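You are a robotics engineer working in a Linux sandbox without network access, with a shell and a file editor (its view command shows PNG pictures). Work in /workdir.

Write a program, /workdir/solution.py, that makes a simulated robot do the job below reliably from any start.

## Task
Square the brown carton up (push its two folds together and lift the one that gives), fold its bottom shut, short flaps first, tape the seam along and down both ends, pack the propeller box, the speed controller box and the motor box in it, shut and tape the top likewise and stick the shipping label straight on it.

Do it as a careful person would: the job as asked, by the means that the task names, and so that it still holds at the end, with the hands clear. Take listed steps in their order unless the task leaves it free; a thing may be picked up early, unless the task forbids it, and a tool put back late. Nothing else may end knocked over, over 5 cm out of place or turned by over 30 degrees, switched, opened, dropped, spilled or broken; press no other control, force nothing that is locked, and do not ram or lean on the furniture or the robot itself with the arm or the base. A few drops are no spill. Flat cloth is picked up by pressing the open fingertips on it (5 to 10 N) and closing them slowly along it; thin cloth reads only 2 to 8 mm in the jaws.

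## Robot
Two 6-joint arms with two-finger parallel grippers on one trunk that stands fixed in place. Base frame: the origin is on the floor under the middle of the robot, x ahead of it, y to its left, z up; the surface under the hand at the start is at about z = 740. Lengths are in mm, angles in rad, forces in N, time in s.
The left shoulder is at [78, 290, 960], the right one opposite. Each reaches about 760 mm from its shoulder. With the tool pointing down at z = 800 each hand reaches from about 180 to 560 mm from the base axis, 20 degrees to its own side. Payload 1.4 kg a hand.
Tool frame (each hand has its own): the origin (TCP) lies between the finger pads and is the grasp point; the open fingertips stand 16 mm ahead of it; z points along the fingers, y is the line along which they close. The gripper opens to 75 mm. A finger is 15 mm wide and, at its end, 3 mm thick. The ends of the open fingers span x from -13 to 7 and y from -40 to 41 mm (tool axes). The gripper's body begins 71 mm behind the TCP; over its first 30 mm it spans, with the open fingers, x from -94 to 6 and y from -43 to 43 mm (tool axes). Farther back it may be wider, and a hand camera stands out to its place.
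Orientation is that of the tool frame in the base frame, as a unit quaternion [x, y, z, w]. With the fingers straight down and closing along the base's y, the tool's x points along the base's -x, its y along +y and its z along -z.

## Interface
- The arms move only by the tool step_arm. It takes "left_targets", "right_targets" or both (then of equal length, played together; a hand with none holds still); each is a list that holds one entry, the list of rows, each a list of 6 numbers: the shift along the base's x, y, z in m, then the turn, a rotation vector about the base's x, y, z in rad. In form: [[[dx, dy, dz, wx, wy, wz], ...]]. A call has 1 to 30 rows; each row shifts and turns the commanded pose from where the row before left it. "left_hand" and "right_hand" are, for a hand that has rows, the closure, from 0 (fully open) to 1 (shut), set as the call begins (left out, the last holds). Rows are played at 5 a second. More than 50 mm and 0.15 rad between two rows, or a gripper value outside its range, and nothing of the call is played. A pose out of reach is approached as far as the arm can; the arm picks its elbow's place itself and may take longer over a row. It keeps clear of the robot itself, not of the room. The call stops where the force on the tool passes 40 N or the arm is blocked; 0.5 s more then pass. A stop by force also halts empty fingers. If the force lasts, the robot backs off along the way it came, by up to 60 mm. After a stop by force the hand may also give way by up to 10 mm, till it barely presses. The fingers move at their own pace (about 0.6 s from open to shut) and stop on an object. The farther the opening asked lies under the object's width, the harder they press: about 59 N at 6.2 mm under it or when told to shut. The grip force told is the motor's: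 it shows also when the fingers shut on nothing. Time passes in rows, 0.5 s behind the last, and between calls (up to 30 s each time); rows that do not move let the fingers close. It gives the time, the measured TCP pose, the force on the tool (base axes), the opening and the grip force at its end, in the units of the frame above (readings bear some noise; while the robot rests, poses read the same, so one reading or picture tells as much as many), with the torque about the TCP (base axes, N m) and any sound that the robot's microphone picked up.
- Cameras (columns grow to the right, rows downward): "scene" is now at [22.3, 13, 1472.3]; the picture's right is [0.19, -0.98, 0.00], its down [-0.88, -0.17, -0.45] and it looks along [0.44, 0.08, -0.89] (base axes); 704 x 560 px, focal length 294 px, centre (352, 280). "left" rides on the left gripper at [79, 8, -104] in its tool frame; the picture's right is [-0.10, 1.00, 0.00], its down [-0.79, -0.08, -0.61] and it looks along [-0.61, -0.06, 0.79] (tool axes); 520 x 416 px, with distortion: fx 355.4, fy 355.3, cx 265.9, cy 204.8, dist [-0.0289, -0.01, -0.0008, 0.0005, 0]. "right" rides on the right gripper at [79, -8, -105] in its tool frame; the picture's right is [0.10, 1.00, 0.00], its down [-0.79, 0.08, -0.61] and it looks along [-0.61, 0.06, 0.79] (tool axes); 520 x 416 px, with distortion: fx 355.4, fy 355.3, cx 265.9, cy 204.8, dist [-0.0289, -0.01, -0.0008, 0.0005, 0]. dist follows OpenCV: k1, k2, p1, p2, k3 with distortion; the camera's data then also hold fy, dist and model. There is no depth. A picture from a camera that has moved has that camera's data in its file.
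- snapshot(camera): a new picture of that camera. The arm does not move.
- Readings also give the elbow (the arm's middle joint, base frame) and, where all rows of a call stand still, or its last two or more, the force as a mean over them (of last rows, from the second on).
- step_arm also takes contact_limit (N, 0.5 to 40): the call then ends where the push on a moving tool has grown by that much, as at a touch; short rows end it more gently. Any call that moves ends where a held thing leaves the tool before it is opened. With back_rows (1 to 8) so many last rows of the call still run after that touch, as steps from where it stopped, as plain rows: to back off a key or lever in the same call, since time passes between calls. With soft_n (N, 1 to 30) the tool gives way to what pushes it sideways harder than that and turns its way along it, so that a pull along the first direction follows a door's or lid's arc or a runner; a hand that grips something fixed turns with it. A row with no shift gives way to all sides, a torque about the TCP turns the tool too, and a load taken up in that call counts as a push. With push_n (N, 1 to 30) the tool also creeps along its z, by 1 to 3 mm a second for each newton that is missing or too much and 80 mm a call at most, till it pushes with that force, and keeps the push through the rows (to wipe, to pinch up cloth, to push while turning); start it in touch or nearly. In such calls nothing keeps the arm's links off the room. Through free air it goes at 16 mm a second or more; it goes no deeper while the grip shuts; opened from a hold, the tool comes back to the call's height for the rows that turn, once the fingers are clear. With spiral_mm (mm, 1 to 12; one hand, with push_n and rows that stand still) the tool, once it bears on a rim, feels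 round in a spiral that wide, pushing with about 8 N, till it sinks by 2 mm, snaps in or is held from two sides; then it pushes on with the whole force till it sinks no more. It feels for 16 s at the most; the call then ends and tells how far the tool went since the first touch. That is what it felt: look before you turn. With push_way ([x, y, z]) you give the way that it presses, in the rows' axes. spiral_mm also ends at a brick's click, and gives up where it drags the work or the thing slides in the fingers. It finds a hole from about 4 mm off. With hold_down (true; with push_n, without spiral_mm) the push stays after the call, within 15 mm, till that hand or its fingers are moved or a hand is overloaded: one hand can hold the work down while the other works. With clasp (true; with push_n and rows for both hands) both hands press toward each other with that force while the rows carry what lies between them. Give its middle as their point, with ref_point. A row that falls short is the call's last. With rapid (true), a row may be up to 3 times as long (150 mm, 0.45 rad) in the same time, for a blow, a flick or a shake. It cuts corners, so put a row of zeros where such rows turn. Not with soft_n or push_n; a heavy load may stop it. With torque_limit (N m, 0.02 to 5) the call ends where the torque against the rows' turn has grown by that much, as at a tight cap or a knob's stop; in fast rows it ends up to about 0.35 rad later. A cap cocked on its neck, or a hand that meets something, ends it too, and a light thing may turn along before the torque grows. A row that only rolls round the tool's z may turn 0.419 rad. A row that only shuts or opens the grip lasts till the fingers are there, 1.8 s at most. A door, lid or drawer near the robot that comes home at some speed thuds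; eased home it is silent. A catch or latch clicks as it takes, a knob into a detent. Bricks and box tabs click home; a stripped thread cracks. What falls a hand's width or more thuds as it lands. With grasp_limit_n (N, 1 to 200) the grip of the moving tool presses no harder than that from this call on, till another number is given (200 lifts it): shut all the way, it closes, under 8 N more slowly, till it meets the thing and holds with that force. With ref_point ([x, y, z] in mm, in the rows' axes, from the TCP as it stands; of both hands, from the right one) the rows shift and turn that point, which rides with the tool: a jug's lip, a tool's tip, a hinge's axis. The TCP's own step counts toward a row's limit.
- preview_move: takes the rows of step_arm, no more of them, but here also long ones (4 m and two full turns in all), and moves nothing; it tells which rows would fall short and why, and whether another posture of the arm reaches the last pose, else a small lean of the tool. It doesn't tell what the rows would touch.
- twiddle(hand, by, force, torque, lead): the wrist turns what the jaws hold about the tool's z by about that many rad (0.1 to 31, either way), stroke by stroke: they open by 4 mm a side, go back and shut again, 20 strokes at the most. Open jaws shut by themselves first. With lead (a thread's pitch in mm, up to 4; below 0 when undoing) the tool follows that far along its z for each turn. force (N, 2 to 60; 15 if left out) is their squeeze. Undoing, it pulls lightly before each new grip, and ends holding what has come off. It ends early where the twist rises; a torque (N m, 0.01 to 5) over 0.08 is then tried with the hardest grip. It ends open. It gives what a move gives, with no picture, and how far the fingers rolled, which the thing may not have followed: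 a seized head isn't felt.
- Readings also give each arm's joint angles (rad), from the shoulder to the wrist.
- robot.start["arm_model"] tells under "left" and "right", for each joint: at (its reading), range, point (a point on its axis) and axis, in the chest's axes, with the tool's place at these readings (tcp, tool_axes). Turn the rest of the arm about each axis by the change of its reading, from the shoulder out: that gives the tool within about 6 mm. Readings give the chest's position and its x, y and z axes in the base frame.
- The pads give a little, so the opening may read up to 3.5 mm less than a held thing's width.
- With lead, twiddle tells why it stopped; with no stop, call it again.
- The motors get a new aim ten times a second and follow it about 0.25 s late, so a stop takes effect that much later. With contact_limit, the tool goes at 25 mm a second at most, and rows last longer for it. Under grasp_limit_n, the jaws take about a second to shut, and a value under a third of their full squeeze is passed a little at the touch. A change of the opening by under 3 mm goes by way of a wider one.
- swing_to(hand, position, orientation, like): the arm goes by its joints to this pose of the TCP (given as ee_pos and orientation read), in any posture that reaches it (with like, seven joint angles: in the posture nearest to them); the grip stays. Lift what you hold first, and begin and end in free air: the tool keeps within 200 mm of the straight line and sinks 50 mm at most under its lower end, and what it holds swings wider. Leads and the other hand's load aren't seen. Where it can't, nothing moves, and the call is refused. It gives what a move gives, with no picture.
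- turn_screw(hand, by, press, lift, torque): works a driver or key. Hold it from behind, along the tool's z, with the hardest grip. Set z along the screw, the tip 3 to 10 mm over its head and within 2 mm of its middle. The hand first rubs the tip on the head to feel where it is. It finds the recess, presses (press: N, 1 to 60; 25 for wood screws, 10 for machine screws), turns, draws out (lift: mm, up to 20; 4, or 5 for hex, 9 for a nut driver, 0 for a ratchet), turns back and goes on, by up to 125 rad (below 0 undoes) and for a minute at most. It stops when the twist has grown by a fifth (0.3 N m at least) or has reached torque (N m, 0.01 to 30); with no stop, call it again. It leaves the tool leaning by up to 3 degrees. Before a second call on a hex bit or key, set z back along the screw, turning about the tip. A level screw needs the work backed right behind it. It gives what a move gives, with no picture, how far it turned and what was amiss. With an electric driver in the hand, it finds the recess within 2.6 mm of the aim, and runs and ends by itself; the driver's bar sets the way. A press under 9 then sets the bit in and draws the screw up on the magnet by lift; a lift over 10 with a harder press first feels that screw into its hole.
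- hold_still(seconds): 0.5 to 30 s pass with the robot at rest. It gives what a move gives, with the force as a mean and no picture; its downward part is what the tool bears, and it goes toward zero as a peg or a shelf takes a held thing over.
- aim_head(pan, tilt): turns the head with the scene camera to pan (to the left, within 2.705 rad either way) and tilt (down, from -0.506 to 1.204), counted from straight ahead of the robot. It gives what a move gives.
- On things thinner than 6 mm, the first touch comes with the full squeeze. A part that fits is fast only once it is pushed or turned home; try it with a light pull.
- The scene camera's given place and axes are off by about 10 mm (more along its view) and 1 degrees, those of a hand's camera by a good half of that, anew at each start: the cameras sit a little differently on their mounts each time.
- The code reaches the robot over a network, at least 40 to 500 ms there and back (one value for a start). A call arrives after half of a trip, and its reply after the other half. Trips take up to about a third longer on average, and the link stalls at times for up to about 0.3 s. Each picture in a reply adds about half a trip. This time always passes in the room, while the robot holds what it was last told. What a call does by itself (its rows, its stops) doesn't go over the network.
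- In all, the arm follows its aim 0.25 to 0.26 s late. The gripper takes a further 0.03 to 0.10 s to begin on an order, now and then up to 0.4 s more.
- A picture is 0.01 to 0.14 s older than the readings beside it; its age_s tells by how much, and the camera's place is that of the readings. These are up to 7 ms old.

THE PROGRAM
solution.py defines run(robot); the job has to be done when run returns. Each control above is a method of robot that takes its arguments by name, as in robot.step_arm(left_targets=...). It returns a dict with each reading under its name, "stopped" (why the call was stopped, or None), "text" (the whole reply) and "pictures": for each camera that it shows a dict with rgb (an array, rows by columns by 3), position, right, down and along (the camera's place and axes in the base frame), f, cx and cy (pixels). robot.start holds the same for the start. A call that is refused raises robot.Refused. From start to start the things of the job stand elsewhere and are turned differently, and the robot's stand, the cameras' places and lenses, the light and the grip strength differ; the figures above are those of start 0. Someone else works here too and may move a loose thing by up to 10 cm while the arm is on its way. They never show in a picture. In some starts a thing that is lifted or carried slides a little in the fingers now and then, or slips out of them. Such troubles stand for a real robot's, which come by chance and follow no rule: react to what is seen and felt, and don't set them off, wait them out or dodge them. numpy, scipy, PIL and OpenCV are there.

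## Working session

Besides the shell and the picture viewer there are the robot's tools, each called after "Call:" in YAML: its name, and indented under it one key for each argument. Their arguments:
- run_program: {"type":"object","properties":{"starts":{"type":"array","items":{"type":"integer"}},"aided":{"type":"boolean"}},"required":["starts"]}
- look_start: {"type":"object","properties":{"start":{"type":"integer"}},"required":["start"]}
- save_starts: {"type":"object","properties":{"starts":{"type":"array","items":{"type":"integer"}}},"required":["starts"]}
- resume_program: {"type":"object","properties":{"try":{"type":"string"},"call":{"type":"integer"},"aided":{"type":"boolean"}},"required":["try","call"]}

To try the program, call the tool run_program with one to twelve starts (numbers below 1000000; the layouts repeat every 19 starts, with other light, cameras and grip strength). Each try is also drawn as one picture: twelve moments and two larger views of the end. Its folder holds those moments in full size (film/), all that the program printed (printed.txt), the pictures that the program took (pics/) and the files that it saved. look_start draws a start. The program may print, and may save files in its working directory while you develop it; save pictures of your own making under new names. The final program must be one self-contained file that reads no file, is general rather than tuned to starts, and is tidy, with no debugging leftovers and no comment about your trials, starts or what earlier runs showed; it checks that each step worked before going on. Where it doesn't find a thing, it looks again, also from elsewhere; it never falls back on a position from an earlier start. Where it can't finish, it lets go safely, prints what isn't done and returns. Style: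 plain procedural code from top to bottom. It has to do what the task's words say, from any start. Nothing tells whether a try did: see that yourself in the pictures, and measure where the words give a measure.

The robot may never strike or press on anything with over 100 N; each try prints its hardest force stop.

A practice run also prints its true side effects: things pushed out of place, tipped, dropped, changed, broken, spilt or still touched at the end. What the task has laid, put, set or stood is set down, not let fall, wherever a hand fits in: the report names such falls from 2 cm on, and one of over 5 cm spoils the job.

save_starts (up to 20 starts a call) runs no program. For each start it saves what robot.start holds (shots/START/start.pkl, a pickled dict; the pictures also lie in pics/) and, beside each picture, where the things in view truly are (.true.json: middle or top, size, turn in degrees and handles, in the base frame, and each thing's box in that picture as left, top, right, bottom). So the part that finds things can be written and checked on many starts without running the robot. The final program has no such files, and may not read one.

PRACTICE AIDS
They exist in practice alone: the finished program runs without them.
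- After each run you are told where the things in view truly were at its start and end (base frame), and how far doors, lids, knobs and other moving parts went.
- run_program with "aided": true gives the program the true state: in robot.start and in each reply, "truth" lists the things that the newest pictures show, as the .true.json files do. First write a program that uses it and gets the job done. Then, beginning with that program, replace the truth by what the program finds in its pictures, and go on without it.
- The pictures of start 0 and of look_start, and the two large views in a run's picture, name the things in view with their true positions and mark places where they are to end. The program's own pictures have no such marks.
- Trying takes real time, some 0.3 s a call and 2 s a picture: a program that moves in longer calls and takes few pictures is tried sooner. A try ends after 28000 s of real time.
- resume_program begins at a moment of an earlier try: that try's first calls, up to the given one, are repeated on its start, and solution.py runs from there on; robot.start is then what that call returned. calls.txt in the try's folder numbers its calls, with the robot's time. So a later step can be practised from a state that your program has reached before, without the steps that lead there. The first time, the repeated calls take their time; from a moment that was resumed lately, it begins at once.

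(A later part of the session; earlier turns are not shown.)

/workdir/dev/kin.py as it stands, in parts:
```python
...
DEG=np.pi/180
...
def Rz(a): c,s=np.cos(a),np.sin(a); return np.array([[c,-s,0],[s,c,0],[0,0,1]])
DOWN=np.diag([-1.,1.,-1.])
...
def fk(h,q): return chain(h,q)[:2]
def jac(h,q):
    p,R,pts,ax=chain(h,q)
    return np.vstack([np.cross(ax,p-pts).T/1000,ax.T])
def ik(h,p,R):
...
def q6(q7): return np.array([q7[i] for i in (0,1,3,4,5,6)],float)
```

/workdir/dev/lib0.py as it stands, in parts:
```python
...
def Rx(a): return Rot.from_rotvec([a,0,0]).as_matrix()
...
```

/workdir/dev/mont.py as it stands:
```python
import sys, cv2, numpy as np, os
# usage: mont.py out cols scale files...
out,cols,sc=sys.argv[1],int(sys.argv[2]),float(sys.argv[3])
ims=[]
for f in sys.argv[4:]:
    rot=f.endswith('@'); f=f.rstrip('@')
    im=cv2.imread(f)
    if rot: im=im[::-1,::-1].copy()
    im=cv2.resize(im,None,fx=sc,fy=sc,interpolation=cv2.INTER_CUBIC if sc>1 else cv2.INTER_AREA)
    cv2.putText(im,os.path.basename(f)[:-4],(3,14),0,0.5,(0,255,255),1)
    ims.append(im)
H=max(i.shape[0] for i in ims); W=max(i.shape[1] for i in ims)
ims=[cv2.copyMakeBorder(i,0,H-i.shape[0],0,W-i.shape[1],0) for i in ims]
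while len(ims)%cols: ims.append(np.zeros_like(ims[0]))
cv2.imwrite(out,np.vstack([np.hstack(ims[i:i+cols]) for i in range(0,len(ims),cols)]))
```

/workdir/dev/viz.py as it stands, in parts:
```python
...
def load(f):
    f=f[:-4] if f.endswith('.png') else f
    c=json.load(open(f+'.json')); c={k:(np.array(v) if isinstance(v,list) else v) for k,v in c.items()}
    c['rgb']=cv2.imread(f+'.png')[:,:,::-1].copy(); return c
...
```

View /tmp/a.png

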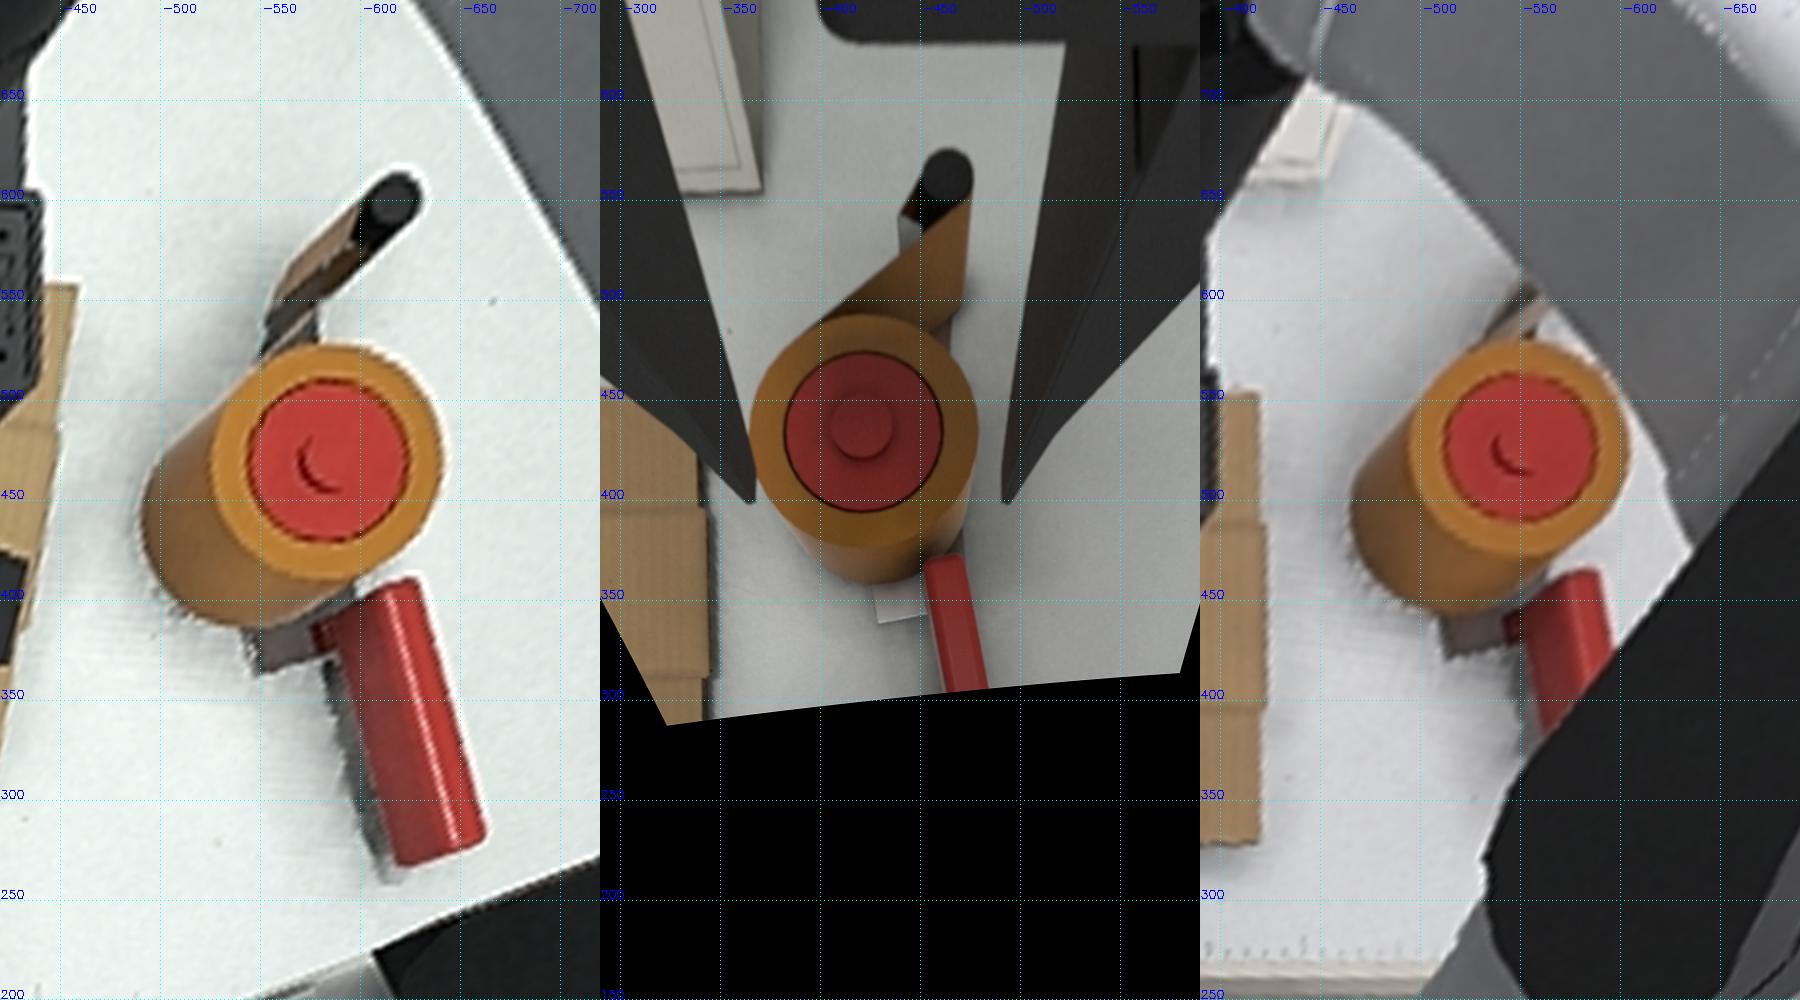

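```bash
cd /workdir; cat > dev/lib1.py <<'EOF'
import cv2, pickle
np.set_printoptions(precision=1,suppress=True,linewidth=200)
HANDS=('left','right')
class S: pass
def init(robot):
    S.robot=robot; S.r=robot.start; S.log=[]
    S.cmd={h:pose(h) for h in HANDS}
    S.log.append(('start',{},{k:v for k,v in S.r.items() if k not in('pictures','text')},dict(S.cmd)))
def call(name,**kw):
    r=getattr(S.robot,name)(**kw)
    if 'left_ee_pos' in r: S.r=r
    S.log.append((name,kw,{k:v for k,v in r.items() if k!='pictures'},dict(S.cmd)))
    pickle.dump(S.log,open('log.pkl','wb'))
    return r
def pose(h):
    return np.array(S.r[h+'_ee_pos'],float), Rot.from_quat(S.r[h+'_orientation']).as_matrix()
def joints(h): return q6(S.r[h+'_joint angles'])
def rv(R): return Rot.from_matrix(R).as_rotvec()
def rm(w): return Rot.from_rotvec(w).as_matrix()
def show(h,tag=''):
    p,R=pose(h); pc,Rc=S.cmd[h]
    print('%3d %6.1f'%(len(S.log)-1,S.r['time']),tag,h[0],'cmd',pc,'err',p-pc,rv(R@Rc.T)/DEG,'F',S.r[h+'_ft_force'],'M',S.r[h+'_moment'],'w',S.r[h+'_width'],S.r['stopped'] or '')
def play(paths,tag='',quiet=False,**kw):
    """paths: {hand: [(p,R),...]} one row each"""
    n=max(len(v) for v in paths.values())
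    for i in range(0,n,30):
        a={}
        for h,v in paths.items():
            v=v+[v[-1]]*(n-len(v)); rows=[]
            for p,R in v[i:i+30]:
                p0,R0=S.cmd[h]; rows.append([float(x) for x in np.r_[(p-p0)/1000,rv(R@R0.T)]]); S.cmd[h]=(np.array(p,float),R)
            a[h+'_targets']=[rows]
        r=call('step_arm',**a,**kw)
        if not quiet:
            for h in paths: show(h,tag)
        if r['stopped']:
            for h in paths: S.cmd[h]=pose(h)
            return r['stopped']
def go(step=35,astep=0.12,still=0,tag='',**kw):
    goals={h:kw.pop(h) for h in HANDS if h in kw}
    goals={h:(g if isinstance(g,list) else [g]) for h,g in goals.items()}
    m=max(len(g) for g in goals.values()); paths={h:[] for h in goals}; cur={h:S.cmd[h] for h in goals}
    for k in range(m):
        nxt={h:g[min(k,len(g)-1)] for h,g in goals.items()}
        nxt={h:(np.array(p,float),cur[h][1] if R is None else R) for h,(p,R) in nxt.items()}
        n=int(max(1,*[np.ceil(max(np.linalg.norm(nxt[h][0]-cur[h][0])/step,np.linalg.norm(rv(nxt[h][1]@cur[h][1].T))/astep)) for h in goals]))
        for h in goals:
            w=rv(nxt[h][1]@cur[h][1].T)
            paths[h]+=[(cur[h][0]+(nxt[h][0]-cur[h][0])*t,rm(w*t)@cur[h][1]) for t in np.arange(1,n+1)/n]
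        cur=nxt
    for h in goals:
        mg=min(ik(h,p,R)[1] for p,R in paths[h])
        if mg<0: print('   !! unreachable',h,round(mg,2),np.round(ik(h,*paths[h][-1])[0],2).tolist())
        paths[h]+=[paths[h][-1]]*still
    return play(paths,tag=tag,**kw)
def jgo(step=35,astep=0.12,tag='',**kw):
    goals={h:kw.pop(h) for h in HANDS if h in kw}; paths={}
    for h,(p,R) in goals.items():
        q0=ik(h,*S.cmd[h])[0]; q1,mg=ik(h,p,R)
        if mg<0: print('   !! unreachable',h,round(mg,2),np.round(q1,2).tolist())
        n=1
        while True:
            P=[fk(h,q0+(q1-q0)*t) for t in np.arange(n+1)/n]
            if all(np.linalg.norm(a[0]-b[0])<step and np.linalg.norm(rv(a[1]@b[1].T))<astep for a,b in zip(P,P[1:])): break
            n+=1
        paths[h]=P[1:]
    return play(paths,tag=tag,**kw)
def grip(h,c,n=4,**kw):
    return play({h:[S.cmd[h]]*n},tag='grip',**{h+'_hand':c},**kw)
def snap(cam,name=None):
    r=call('snapshot',camera=cam); p=r['pictures'][cam]
    if name:
        cv2.imwrite(name+'.png',p['rgb'][:,:,::-1])
        import json; json.dump({k:(v.tolist() if hasattr(v,'tolist') else v) for k,v in p.items() if k!='rgb'},open(name+'.json','w'))
    S.truth={t['name']:t for t in r.get('truth',[])}
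    return p
def tr(*keys):
    out=[]
    for n,t in S.truth.items():
        if any(k in n for k in keys):
            n=n.replace('brown carton ','').replace(' flap','')
            out.append('%s=%s'%(n,t['now']) if 'now' in t else '%s %s y%s t%s'%(n,t.get('centre',t.get('top')),t.get('yaw'),t.get('tilt')))
    print('    T:','; '.join(sorted(out)))
def frame(z,x=None,y=None):
    z=np.array(z,float); z/=np.linalg.norm(z)
    if x is not None:
        x=np.array(x,float); x-=z*(x@z); x/=np.linalg.norm(x); return np.c_[x,np.cross(z,x),z]
    y=np.array(y,float); y-=z*(y@z); y/=np.linalg.norm(y); return np.c_[np.cross(y,z),y,z]
EOF
cat > dev/mk.sh <<'EOF'
#!/bin/bash
cd /workdir; cat dev/kin.py dev/lib1.py "$@" > solution.py; python3 -m py_compile solution.py; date
EOF
chmod +x dev/mk.sh
cat > dev/e1.py <<'EOF'
def run(robot):
    init(robot)
    Rg=Rz(10*DEG)@DOWN
    go(right=([345,-465,860],Rg),left=([330,250,950],DOWN))
    snap('right','g0'); tr('gun')
    go(right=([345,-465,800],Rg),right_hand=0.3)
    snap('right','g1')
    go(right=([345,-465,768],Rg),step=10)
    snap('right','g2')
    grip('right',1.0,6)
    snap('right','g3'); tr('gun')
    go(right=([345,-465,800],Rg),step=10)
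    snap('right','g4'); tr('gun')
    go(right=([345,-465,900],Rg),step=20,still=3)
    snap('right','g5'); tr('gun')
    # tool level, pointing ahead, gun pointing left
    go(right=([380,-250,900],Rz(70*DEG)@DOWN),step=20,astep=0.08)
    snap('scene','s0'); tr('gun')
    R=frame([1,0.3,-1],x=[0,-1,0])
    go(right=([400,-150,960],R),step=20,astep=0.08)
    snap('scene','s1'); tr('gun'); snap('right','g6')
    R=frame([1,0.3,-0.2],x=[0,-1,0])
    go(right=([480,-150,980],R),step=20,astep=0.08)
    snap('scene','s2'); tr('gun'); snap('right','g7')
    go(left=([400,150,1000],frame([0,-1,-1],x=[0,1,0]))); snap('left','l0'); tr('gun')
    go(left=([450,180,950],frame([0.3,-1,-0.6],x=[0,0,-1]))); snap('left','l1'); tr('gun')
    go(right=([380,-150,950],Rz(60*DEG)@DOWN),step=20,astep=0.08)
    snap('left','l2'); tr('gun')
    go(right=([340,-80,960],Rz(20*DEG)@DOWN),step=20,astep=0.08)
    snap('left','l3'); tr('gun')
    go(left=([360,130,980],frame([0.0,-1,-0.8],x=[0,0,-1]))); snap('left','l4'); tr('gun')
    go(left=([400,150,980],frame([0.2,-1,-0.8],x=[0,0,-1])),right=([380,-200,960],Rz(100*DEG)@DOWN),step=20,astep=0.08); snap('left','l5'); tr('gun')
    go(right=([420,-200,960],Rz(130*DEG)@DOWN),step=20,astep=0.08); snap('left','l6'); tr('gun')
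    snap('scene','s3')
EOF
dev/mk.sh dev/e1.py
```

```text
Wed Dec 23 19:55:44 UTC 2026
```

Call:
run_program:
  starts: [0]
  aided: true

```text
start 0: the program ran to its end; ended at 58 s after 35 calls; force stops 0; side effects: sc gun is still touched; picture: runs/003_start0/film.png
truly, at the start (base frame, mm): brown carton middle [365.0, -80.0, 742.0], turned -90.0 degrees; propeller box middle [365.0, 155.0, 754.0], turned -93.0 degrees; brown carton inside top [323.0, -80.0, 813.0], turned -90.0 degrees; speed controller box middle [222.0, 278.0, 753.0], turned 2.0 degrees; motor box middle [237.0, 108.0, 761.0], turned -65.0 degrees; shipping label middle [468.0, 150.0, 815.0], turned -90.0 degrees; brown carton left bottom flap middle [285.0, -45.0, 748.0], turned to 0.0 degrees (shut 90.0, open 0.0); brown carton left wall middle [365.0, -45.0, 748.0], turned to 2.0 degrees (shut 90.0, open 0.0); brown carton front bottom flap middle [281.0, -80.0, 742.0], turned to 0.0 degrees (shut 90.0, open 0.0); brown carton left top flap middle [445.0, -45.0, 748.0], turned to 0.0 degrees (shut 90.0, open 0.0); brown carton front top flap middle [449.0, -80.0, 742.0], turned to 0.0 degrees (shut 90.0, open 0.0); brown carton back bottom flap middle [281.0, -220.0, 751.0], turned to 0.0 degrees (shut 90.0, open 0.0); brown carton back wall middle [365.0, -220.0, 751.0], turned to 178.0 degrees (shut 90.0, open 0.0); brown carton back top flap middle [449.0, -220.0, 751.0], turned to 0.0 degrees (shut 90.0, open 0.0); label feeder middle [501.0, 150.0, 777.0], turned -90.0 degrees; carton leaflet middle [699.0, -150.0, 873.0], turned -90.0 degrees
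truly, at the end (base frame, mm): propeller box middle [365.0, 155.0, 754.0], turned -93.0 degrees; brown carton inside top [323.0, -80.0, 813.0], turned -90.0 degrees; speed controller box middle [222.0, 278.0, 753.0], turned 2.0 degrees; motor box middle [237.0, 108.0, 761.0], turned -65.0 degrees; shipping label middle [468.0, 150.0, 815.0], turned -90.0 degrees; red tape gun middle [374.0, -179.0, 941.0], turned 129.0 degrees; brown carton back top flap middle [449.0, -220.0, 751.0], turned to 0.0 degrees (shut 90.0, open 0.0); brown carton back wall middle [365.0, -220.0, 751.0], turned to 178.0 degrees (shut 90.0, open 0.0); label feeder middle [501.0, 150.0, 777.0], turned -90.0 degrees; brown carton back bottom flap middle [281.0, -220.0, 751.0], turned to 0.0 degrees (shut 90.0, open 0.0); brown carton front top flap middle [449.0, -80.0, 742.0], turned to 0.0 degrees (shut 90.0, open 0.0); brown carton left top flap middle [445.0, -45.0, 748.0], turned to 0.0 degrees (shut 90.0, open 0.0); brown carton left wall middle [365.0, -45.0, 748.0], turned to 2.0 degrees (shut 90.0, open 0.0); brown carton front bottom flap middle [281.0, -80.0, 742.0], turned to 0.0 degrees (shut 90.0, open 0.0); brown carton left bottom flap middle [285.0, -45.0, 748.0], turned to 0.0 degrees (shut 90.0, open 0.0); carton leaflet middle [699.0, -150.0, 873.0], turned -90.0 degrees
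truly, parts that move: brown carton left bottom flap turns from 90 (shut) to 0 (open) degrees: 0 at the start, 0 to 0 on the way, 0 at the end; brown carton left wall turns from 90 (shut) to 0 (open) degrees: 2 at the start, 2 to 2 on the way, 2 at the end; brown carton front bottom flap turns from 90 (shut) to 0 (open) degrees: 0 at the start, 0 to 0 on the way, 0 at the end; brown carton left top flap turns from 90 (shut) to 0 (open) degrees: 0 at the start, 0 to 0 on the way, 0 at the end; brown carton front top flap turns from 90 (shut) to 0 (open) degrees: 0 at the start, 0 to 0 on the way, 0 at the end; brown carton back bottom flap turns from 90 (shut) to 0 (open) degrees: 0 at the start, 0 to 0 on the way, 0 at the end; brown carton back wall turns from 90 (shut) to 0 (open) degrees: 178 at the start, 178 to 178 on the way, 178 at the end; brown carton back top flap turns from 90 (shut) to 0 (open) degrees: 0 at the start, 0 to 0 on the way, 0 at the end
[-1.4, 0.3, 8.2] M [0.24, -0.12, 0.05] w 53.0 
  7   10.8 grip r cmd [ 345. -465.  768.] err [ 0.5 -0.1 14.3] [-0.3 -0.  -0.2] F [-0.4, 0.8, 7.4] M [-0.15, -0.16, 0.01] w 21.9 
    T: red tape gun [390.0, -438.0, 769.0] y8.0 t0
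  9   13.3  r cmd [ 345. -465.  800.] err [ -2.2   1.1 -14.1] [-0.   0.6 -0.4] F [2.2, -1.1, -6.9] M [-0.08, 0.21, -0.08] w 21.9 
    T: red tape gun [387.0, -437.0, 771.0] y8.0 t1
 11   16.4  r cmd [ 345. -465.  900.] err [ -8.8   4.3 -16.5] [ 1.   3.  -0.4] F [1.9, 0.2, -6.7] M [-0.1, 0.18, -0.06] w 21.9 
    T: red tape gun [380.0, -434.0, 867.0] y8.0 t3
 13   20.8  r cmd [ 380. -250.  900.] err [-9.  -2.6 -8.8] [-0.9  1.5 -0.9] F [-3.7, -2.3, -5.8] M [-0.34, 0.06, -0.06] w 21.9 
    T: red tape gun [374.0, -206.0, 879.0] y68.0 t2
 15   24.8  r cmd [ 400. -150.  960.] err [-15.   -8.9 -26.6] [-3.6  6.7  0.2] F [4.8, 2.7, -2.8] M [-0.25, 0.01, -0.01] w 21.9 
    T: red tape gun [375.0, -116.0, 913.0] y97.0 t38
 18   28.8  r cmd [ 480. -150.  980.] err [-10.8  -5.2 -37. ] [-4.7  8.3 -0.5] F [0.1, 0.9, -1.1] M [-0.35, 0.04, -0.06] w 21.9 
    T: red tape gun [468.0, -108.0, 921.0] y106.0 t70
 21   34.4  l cmd [ 400.  150. 1000.] err [-1.2  1.5 -2. ] [1.1 0.2 1.4] F [-7.8, -1.8, -3.8] M [0.06, -0.07, 0.07] w 75.0 
    T: red tape gun [467.0, -108.0, 920.0] y106.0 t70
 23   36.8  l cmd [450. 180. 950.] err [-3.4  2.7  0.7] [ 1.9  0.2 -0.4] F [-0.1, -0.6, 0.8] M [0.14, 0.03, 0.0] w 75.0 
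    T: red tape gun [467.0, -108.0, 920.0] y106.0 t70
 25   42.4  r cmd [ 380. -150.  950.] err [-3.6 -4.2 -5.9] [-1.9  0.3  0.9] F [-7.5, -3.9, -6.8] M [-0.26, 0.0, 0.03] w 21.9 
    T: red tape gun [383.0, -109.0, 929.0] y60.0 t2
 27   45.9  r cmd [340. -80. 960.] err [-2.1 -8.1 -6.4] [-1.5  1.2  1.6] F [-5.9, -5.1, -7.6] M [-0.2, 0.18, 0.07] w 21.9 
    T: red tape gun [375.0, -61.0, 938.0] y19.0 t3
 29   48.2  l cmd [360. 130. 980.] err [ 1.1 -1.5 -6.7] [-1.5  1.6  0.5] F [0.7, 0.4, -2.9] M [-0.11, -0.03, 0.02] w 75.0 
    T: red tape gun [375.0, -61.0, 938.0] y19.0 t3
 31   53.5  l cmd [400. 150. 980.] err [-7.8 -3.4 -4.4] [-0.5  1.  -1.1] F [-1.8, -0.3, -2.6] M [-0.01, 0.06, -0.08] w 75.0 
 31   53.5  r cmd [ 380. -200.  960.] err [ -0.3   0.6 -11. ] [-1.6  1.8 -1.3] F [6.2, 3.6, -2.9] M [-0.29, -0.1, -0.02] w 21.9 
    T: red tape gun [355.0, -160.0, 934.0] y99.0 t3
 33   56.5  r cmd [ 420. -200.  960.] err [-3.6 -1.5 -5.2] [-0.8  0.2 -1.1] F [-6.7, -1.4, -6.5] M [-0.18, -0.31, -0.04] w 21.9 
    T: red tape gun [374.0, -179.0, 941.0] y129.0 t1
```

```bash
cd /workdir; d=$(ls -d runs/* | tail -1); cd $d; head -22 printed.txt; python3 ../../dev/mont.py /tmp/a.png 4 0.9 g?.png l?.png
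```

```text
  1    3.2  l cmd [330. 250. 950.] err [-0.2 -2.3  0.6] [-0.2  0.5  0.6] F [3.7, -1.2, 1.7] M [0.0, 0.08, 0.07] w 75.0 
  1    3.2  r cmd [ 345. -465.  860.] err [-5.6  3.6  3.2] [-0.2  0.2 -1.6] F [-5.5, 1.3, 0.6] M [0.02, 0.01, -0.05] w 75.0 
    T: red tape gun [389.0, -441.0, 769.0] y10.0 t0
  3    5.2  r cmd [ 345. -465.  800.] err [-3.   1.5  7.2] [ 0.1  0.7 -0.5] F [-0.7, -1.0, 2.4] M [-0.01, 0.05, -0.03] w 53.0 
  5    7.6  r cmd [ 345. -465.  768.] err [ 0.5 -1.5 15.9] [-0.3 -0.1 -0.4] F [-1.4, 0.3, 8.2] M [0.24, -0.12, 0.05] w 53.0 
  7   10.8 grip r cmd [ 345. -465.  768.] err [ 0.5 -0.1 14.3] [-0.3 -0.  -0.2] F [-0.4, 0.8, 7.4] M [-0.15, -0.16, 0.01] w 21.9 
    T: red tape gun [390.0, -438.0, 769.0] y8.0 t0
  9   13.3  r cmd [ 345. -465.  800.] err [ -2.2   1.1 -14.1] [-0.   0.6 -0.4] F [2.2, -1.1, -6.9] M [-0.08, 0.21, -0.08] w 21.9 
    T: red tape gun [387.0, -437.0, 771.0] y8.0 t1
 11   16.4  r cmd [ 345. -465.  900.] err [ -8.8   4.3 -16.5] [ 1.   3.  -0.4] F [1.9, 0.2, -6.7] M [-0.1, 0.18, -0.06] w 21.9 
    T: red tape gun [380.0, -434.0, 867.0] y8.0 t3
 13   20.8  r cmd [ 380. -250.  900.] err [-9.  -2.6 -8.8] [-0.9  1.5 -0.9] F [-3.7, -2.3, -5.8] M [-0.34, 0.06, -0.06] w 21.9 
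    T: red tape gun [374.0, -206.0, 879.0] y68.0 t2
 15   24.8  r cmd [ 400. -150.  960.] err [-15.   -8.9 -26.6] [-3.6  6.7  0.2] F [4.8, 2.7, -2.8] M [-0.25, 0.01, -0.01] w 21.9 
    T: red tape gun [375.0, -116.0, 913.0] y97.0 t38
 18   28.8  r cmd [ 480. -150.  980.] err [-10.8  -5.2 -37. ] [-4.7  8.3 -0.5] F [0.1, 0.9, -1.1] M [-0.35, 0.04, -0.06] w 21.9 
    T: red tape gun [468.0, -108.0, 921.0] y106.0 t70
 21   34.4  l cmd [ 400.  150. 1000.] err [-1.2  1.5 -2. ] [1.1 0.2 1.4] F [-7.8, -1.8, -3.8] M [0.06, -0.07, 0.07] w 75.0 
    T: red tape gun [467.0, -108.0, 920.0] y106.0 t70
 23   36.8  l cmd [450. 180. 950.] err [-3.4  2.7  0.7] [ 1.9  0.2 -0.4] F [-0.1, -0.6, 0.8] M [0.14, 0.03, 0.0] w 75.0 
    T: red tape gun [467.0, -108.0, 920.0] y106.0 t70
 25   42.4  r cmd [ 380. -150.  950.] err [-3.6 -4.2 -5.9] [-1.9  0.3  0.9] F [-7.5, -3.9, -6.8] M [-0.26, 0.0, 0.03] w 21.9 
```

View /tmp/a.png

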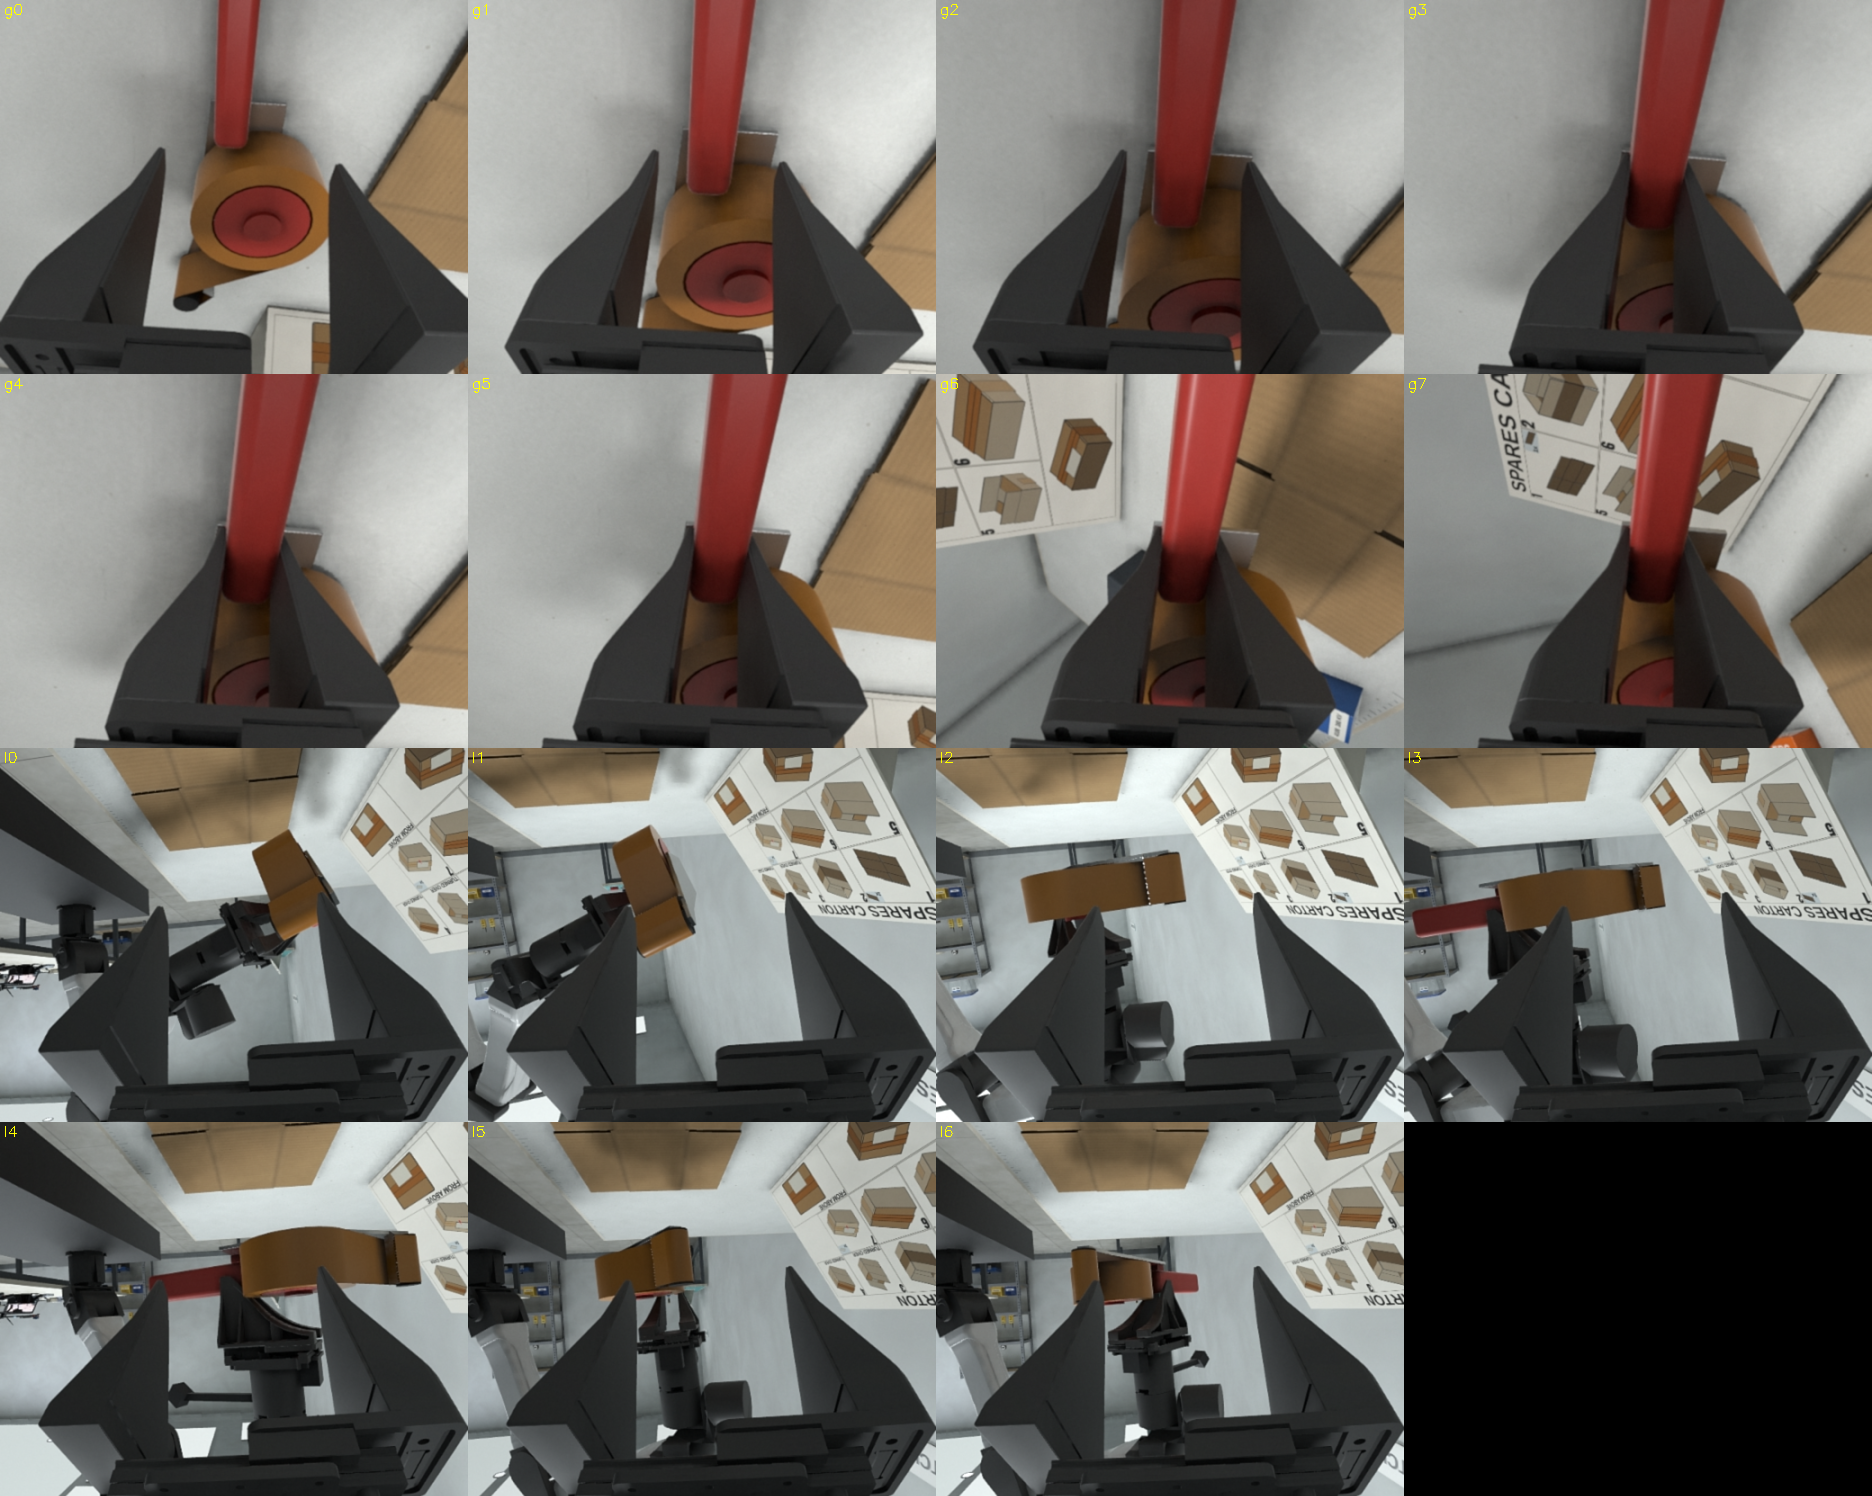

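```bash
cd /workdir/runs/003_start0; python3 -c "
import cv2,numpy as np
def c(f,x0,y0,x1,y1,s): return cv2.resize(cv2.imread(f)[y0:y1,x0:x1][::-1,::-1],None,fx=s,fy=s,interpolation=cv2.INTER_CUBIC)
a=c('l4.png',150,100,480,340,3); b=c('l5.png',110,90,275,330,3)
d=c('../002_start0/gun3.png',230,130,395,290,4.5); e=c('../002_start0/gun4.png',130,90,295,250,4.5)
cv2.imwrite('/tmp/a.png',np.vstack([np.hstack([a,b])[:,:1484],np.hstack([d,e])[:,:1484]]))
"
```

```text
(no output)
```

View /tmp/a.png

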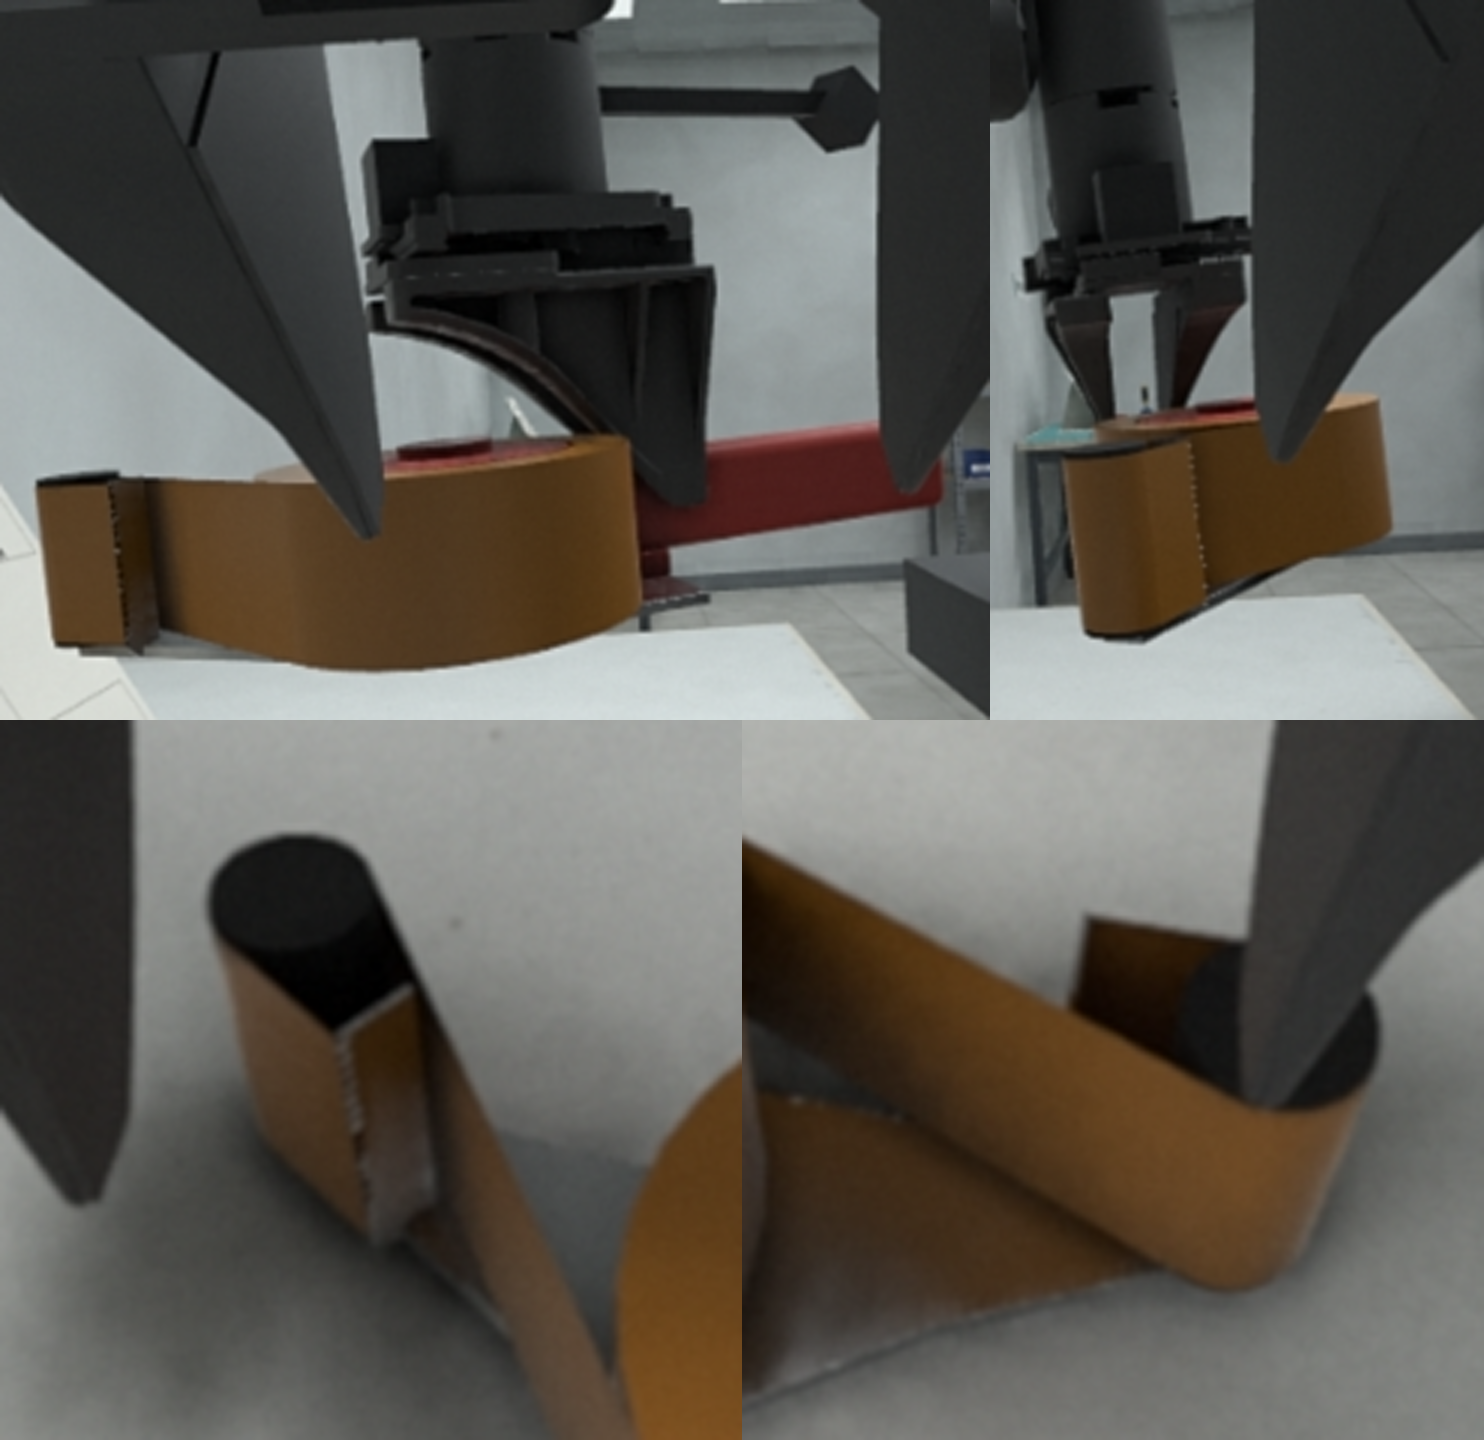

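```bash
cd /workdir; cat > /tmp/t.py <<'EOF'
import sys,pickle; sys.path.insert(0,'dev')
from kin import *
np.set_printoptions(precision=2,suppress=True,linewidth=200)
L=pickle.load(open('runs/003_start0/log.pkl','rb'))
A=[];B=[]
for name,kw,r,cmd in L:
    if name!='step_arm': continue
    for h in ('left','right'):
        if h+'_targets' not in kw: continue
        q=q6(r[h+'_joint angles']); qc=ik(h,*cmd[h])[0]
        tau=jac(h,q).T@np.r_[r[h+'_ft_force'],r[h+'_moment']]
        print(h[0],(q-qc)/DEG,tau)
        A.append(q-qc);B.append(tau)
A=np.array(A);B=np.array(B)
print((A*B).sum(0)/(A*A).sum(0))
print(L[9][2]['text'][:1500])
EOF
python3 /tmp/t.py
```

```text
l [ 0.18  0.41 -0.57  0.64 -0.27  0.86] [ 0.06 -0.39 -1.3  -0.77 -0.13  0.13]
r [ 0.11 -1.33  1.2   0.21  0.41  1.69] [-0.58  0.37  1.77  1.37  0.2   0.14]
r [ 0.11 -0.96 -0.37  1.93  0.18  0.6 ] [-0.43 -0.66 -0.29  0.18  0.29 -0.01]
r [-0.12 -2.22 -0.77  2.73  0.18  0.2 ] [-0.1  -2.3  -0.79  0.62  0.   -0.03]
r [ 0.11 -1.94 -0.66  2.39  0.3   0.43] [ 0.17 -2.37 -1.13  0.22  0.17  0.03]
r [ 0.11  1.85  1.   -2.37  0.3   0.48] [-0.03  1.84  0.29 -0.7  -0.01  0.02]
r [ 0.11  1.89  1.81 -0.64  0.3   0.48] [ 0.3   2.    0.88 -0.59 -0.17  0.06]
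r [ 0.05  0.26  1.97 -0.61  0.41  1.06] [-0.6   2.13  2.68  0.96  0.3   0.18]
r [-0.15  2.25 -0.07  5.53 -0.99  0.29] [ 0.19  0.92 -0.44 -0.56 -0.16 -0.24]
r [0.4  0.18 0.18 9.25 0.79 0.39] [ 0.29  0.65  0.47  0.4  -0.03 -0.24]
l [ 0.3  -0.84  1.17 -1.36  1.36  2.09] [ 1.7   0.96  2.63  1.7  -0.22  0.35]
l [ 0.22 -0.43 -0.89  2.92  1.74 -1.79] [ 0.24 -0.26 -0.19 -0.   -0.04  0.  ]
r [ 0.47 -0.07  1.73 -0.5   1.5  -0.61] [-0.11  2.49  3.68  1.86 -0.01  0.18]
r [-0.37  0.35  1.26  0.25  0.53 -1.86] [-0.1   2.82  3.64  1.74  0.25 -0.18]
l [-0.5   1.31  0.62 -1.14 -1.76  0.54] [-0.26  0.86  0.63 -0.07  0.29 -0.05]
l [ 0.4  -0.1   1.13  0.4  -0.98 -0.62] [0.46 0.89 1.29 0.57 0.05 0.08]
r [ 0.33  2.48 -0.51  0.39  0.7   1.73] [ 0.51  0.86 -1.17 -1.74  0.08 -0.27]
r [ 0.34 -0.13  1.54 -0.81  0.7   1.42] [ 0.12  2.07  3.2   1.46 -0.21  0.31]
[44.2  39.71 85.66 -0.02 -1.8   3.12]
time: 13.3
left_ee_pos: [330.3, 248.2, 950.1]
left_orientation: [-0.003, 1.0, -0.002, -0.003]
left_ft_force: [4.0, -1.0, 2.1]
left_moment: [-0.01, 0.06, 0.1]
left_width: 75.0
left_gripper_force: 0.1
left_joint angles: [0.161, 0.188, 0.0, 1.738, 1.22, 1.566, 0.166]
left_elbow: [127.7, 288.9, 1219.0]
right_ee_pos: [342.8, -463.9, 785.9]
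right_orientation: [-0.084, 0.996, 0.0, -0.005]
right_ft_force: [2.2, -1.1, -6.9]
right_moment: [-0.08, 0.21, -0.08]
right_width: 21.9
right_gripper_force: 59.0
right_joint angles: [-0.445, 0.581, 0.0, 1.892, 0.677, 1.576, -0.613]
right_elbow: [208.9, -371.1, 1181.1]
right joints allow a turn about the tool's z of: [2.793, -1.396]
chest position: [0.1, -0.0, 959.9]
chest axes: [[1.0, 0.0, 0.0], [0.0, 1.0, 0.0], [0.0, 0.0, 1.0]]
head pan, tilt: [0.188, 1.105]
```

```bash
cd /workdir; python3 - <<'EOF'
s=open('dev/lib1.py').read()
s=s.replace("HANDS=('left','right')","""HANDS=('left','right')
_out=open('out.txt','w'); _print=print
def print(*a): _print(*a,file=_out,flush=True)""")
open('dev/lib1.py','w').write(s)
EOF
cat > dev/last.sh <<'EOF'
#!/bin/bash
ls -d /workdir/runs/* | tail -${1:-1} | head -1
EOF
chmod +x dev/last.sh
cat > dev/e2.py <<'EOF'
def tip(p,R): return (np.array(p,float)-16*R[:,2],R)
def RL(a): return Rx(-a*DEG)@DOWN   # pointing to -y
def RR(a): return Rx(a*DEG)@DOWN    # pointing to +y
def look(n):
    snap('scene',n); tr('wall','carton ' if 0 else 'wall'); 
def run(robot):
    init(robot)
    call('aim_head',pan=-0.3,tilt=1.1)
    jgo(left=tip([365,45,800],RL(25)),right=tip([365,-350,800],RR(45)),left_hand=1,right_hand=1)
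    go(left=tip([365,38,735],RL(25)),right=tip([365,-345,735],RR(45)),step=12)
    look('a0'); snap('left','l0'); snap('right','r0')
    go(left=tip([365,25,735],RL(25)),right=tip([365,-320,735],RR(45)),step=5)
    look('a1')
    go(left=tip([365,22,735],RL(25)),right=tip([365,-305,742],RR(45)),step=5)
    look('a2');snap('left','l1'); snap('right','r1')
    def arc(a,r=125): return [365,-185-r*np.cos(a*DEG),744+r*np.sin(a*DEG)]
    go(right=tip(arc(12,120),RR(45)),step=5); look('a3')
    go(right=[tip(arc(a,120),RR(45)) for a in (20,30)],step=8); look('a4')
    go(right=[tip(arc(a,120),RR(50)) for a in (40,50,60)],left=tip([365,22,735],RL(35)),step=10); look('a5')
    go(right=[tip(arc(a,120),RR(50)) for a in (70,80,90)],left=tip([365,22,735],RL(45)),step=10); look('a6')
    go(right=[tip(arc(a,120),RR(50)) for a in (80,70,60,50,40)],step=10); look('a7')
    go(right=[tip(arc(a,120),RR(50)) for a in (50,60,70,80,90,100,110,120)],left=tip([365,22,735],RL(60)),step=10); look('a8')
    go(right=[tip(arc(a,120),RR(50)) for a in (110,100,90,80,70,60,50,40)],step=10); look('a9')
    call('hold_still',seconds=20); look('b0')
EOF
dev/mk.sh dev/e2.py
```

```text
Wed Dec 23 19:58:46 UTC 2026
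```

Call:
run_program:
  starts: [0]
  aided: true

```text
start 0: the program ran to its end; ended at 66 s after 29 calls; force stops 1, the hardest at 44 N; side effects: sc label feed is still touched; picture: runs/004_start0/film.png
truly, at the start (base frame, mm): brown carton middle [365.0, -80.0, 742.0], turned -90.0 degrees; propeller box middle [365.0, 155.0, 754.0], turned -93.0 degrees; brown carton inside top [323.0, -80.0, 813.0], turned -90.0 degrees; speed controller box middle [222.0, 278.0, 753.0], turned 2.0 degrees; motor box middle [237.0, 108.0, 761.0], turned -65.0 degrees; shipping label middle [468.0, 150.0, 815.0], turned -90.0 degrees; brown carton left bottom flap middle [285.0, -45.0, 748.0], turned to 0.0 degrees (shut 90.0, open 0.0); brown carton left wall middle [365.0, -45.0, 748.0], turned to 2.0 degrees (shut 90.0, open 0.0); brown carton front bottom flap middle [281.0, -80.0, 742.0], turned to 0.0 degrees (shut 90.0, open 0.0); brown carton left top flap middle [445.0, -45.0, 748.0], turned to 0.0 degrees (shut 90.0, open 0.0); brown carton front top flap middle [449.0, -80.0, 742.0], turned to 0.0 degrees (shut 90.0, open 0.0); brown carton back bottom flap middle [281.0, -220.0, 751.0], turned to 0.0 degrees (shut 90.0, open 0.0); brown carton back wall middle [365.0, -220.0, 751.0], turned to 178.0 degrees (shut 90.0, open 0.0); brown carton back top flap middle [449.0, -220.0, 751.0], turned to 0.0 degrees (shut 90.0, open 0.0); label feeder middle [501.0, 150.0, 777.0], turned -90.0 degrees; carton leaflet middle [699.0, -150.0, 873.0], turned -90.0 degrees
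truly, at the end (base frame, mm): brown carton middle [365.0, -80.0, 742.0], turned -90.0 degrees; propeller box middle [365.0, 155.0, 754.0], turned -93.0 degrees; brown carton inside top [323.0, -80.0, 813.0], turned -90.0 degrees; speed controller box middle [222.0, 278.0, 753.0], turned 2.0 degrees; motor box middle [237.0, 108.0, 761.0], turned -65.0 degrees; shipping label middle [468.0, 150.0, 815.0], turned -90.0 degrees; brown carton left wall middle [365.0, -45.0, 748.0], turned to 2.0 degrees (shut 90.0, open 0.0); brown carton right wall middle [365.0, -255.0, 744.0], turned to 2.0 degrees (shut 90.0, open 0.0); brown carton back wall middle [365.0, -220.0, 751.0], turned to 178.0 degrees (shut 90.0, open 0.0); brown carton left top flap middle [445.0, -45.0, 748.0], turned to 0.0 degrees (shut 90.0, open 0.0); brown carton right top flap middle [445.0, -255.0, 744.0], turned to -0.0 degrees (shut 90.0, open 0.0); brown carton right bottom flap middle [285.0, -255.0, 744.0], turned to -0.0 degrees (shut 90.0, open 0.0); brown carton left bottom flap middle [285.0, -45.0, 748.0], turned to 0.0 degrees (shut 90.0, open 0.0); brown carton back top flap middle [449.0, -220.0, 751.0], turned to 0.0 degrees (shut 90.0, open 0.0); brown carton back bottom flap middle [281.0, -220.0, 751.0], turned to 0.0 degrees (shut 90.0, open 0.0); brown carton front top flap middle [449.0, -80.0, 742.0], turned to 0.0 degrees (shut 90.0, open 0.0)
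truly, parts that move: brown carton left bottom flap turns from 90 (shut) to 0 (open) degrees: 0 at the start, 0 to 0 on the way, 0 at the end; brown carton left wall turns from 90 (shut) to 0 (open) degrees: 2 at the start, 2 to 2 on the way, 2 at the end; brown carton front bottom flap turns from 90 (shut) to 0 (open) degrees: 0 at the start, 0 to 0 on the way, 0 at the end; brown carton left top flap turns from 90 (shut) to 0 (open) degrees: 0 at the start, 0 to 0 on the way, 0 at the end; brown carton front top flap turns from 90 (shut) to 0 (open) degrees: 0 at the start, 0 to 0 on the way, 0 at the end; brown carton back bottom flap turns from 90 (shut) to 0 (open) degrees: 0 at the start, 0 to 0 on the way, 0 at the end; brown carton back wall turns from 90 (shut) to 0 (open) degrees: 178 at the start, 178 to 178 on the way, 178 at the end; brown carton back top flap turns from 90 (shut) to 0 (open) degrees: 0 at the start, 0 to 0 on the way, 0 at the end
```

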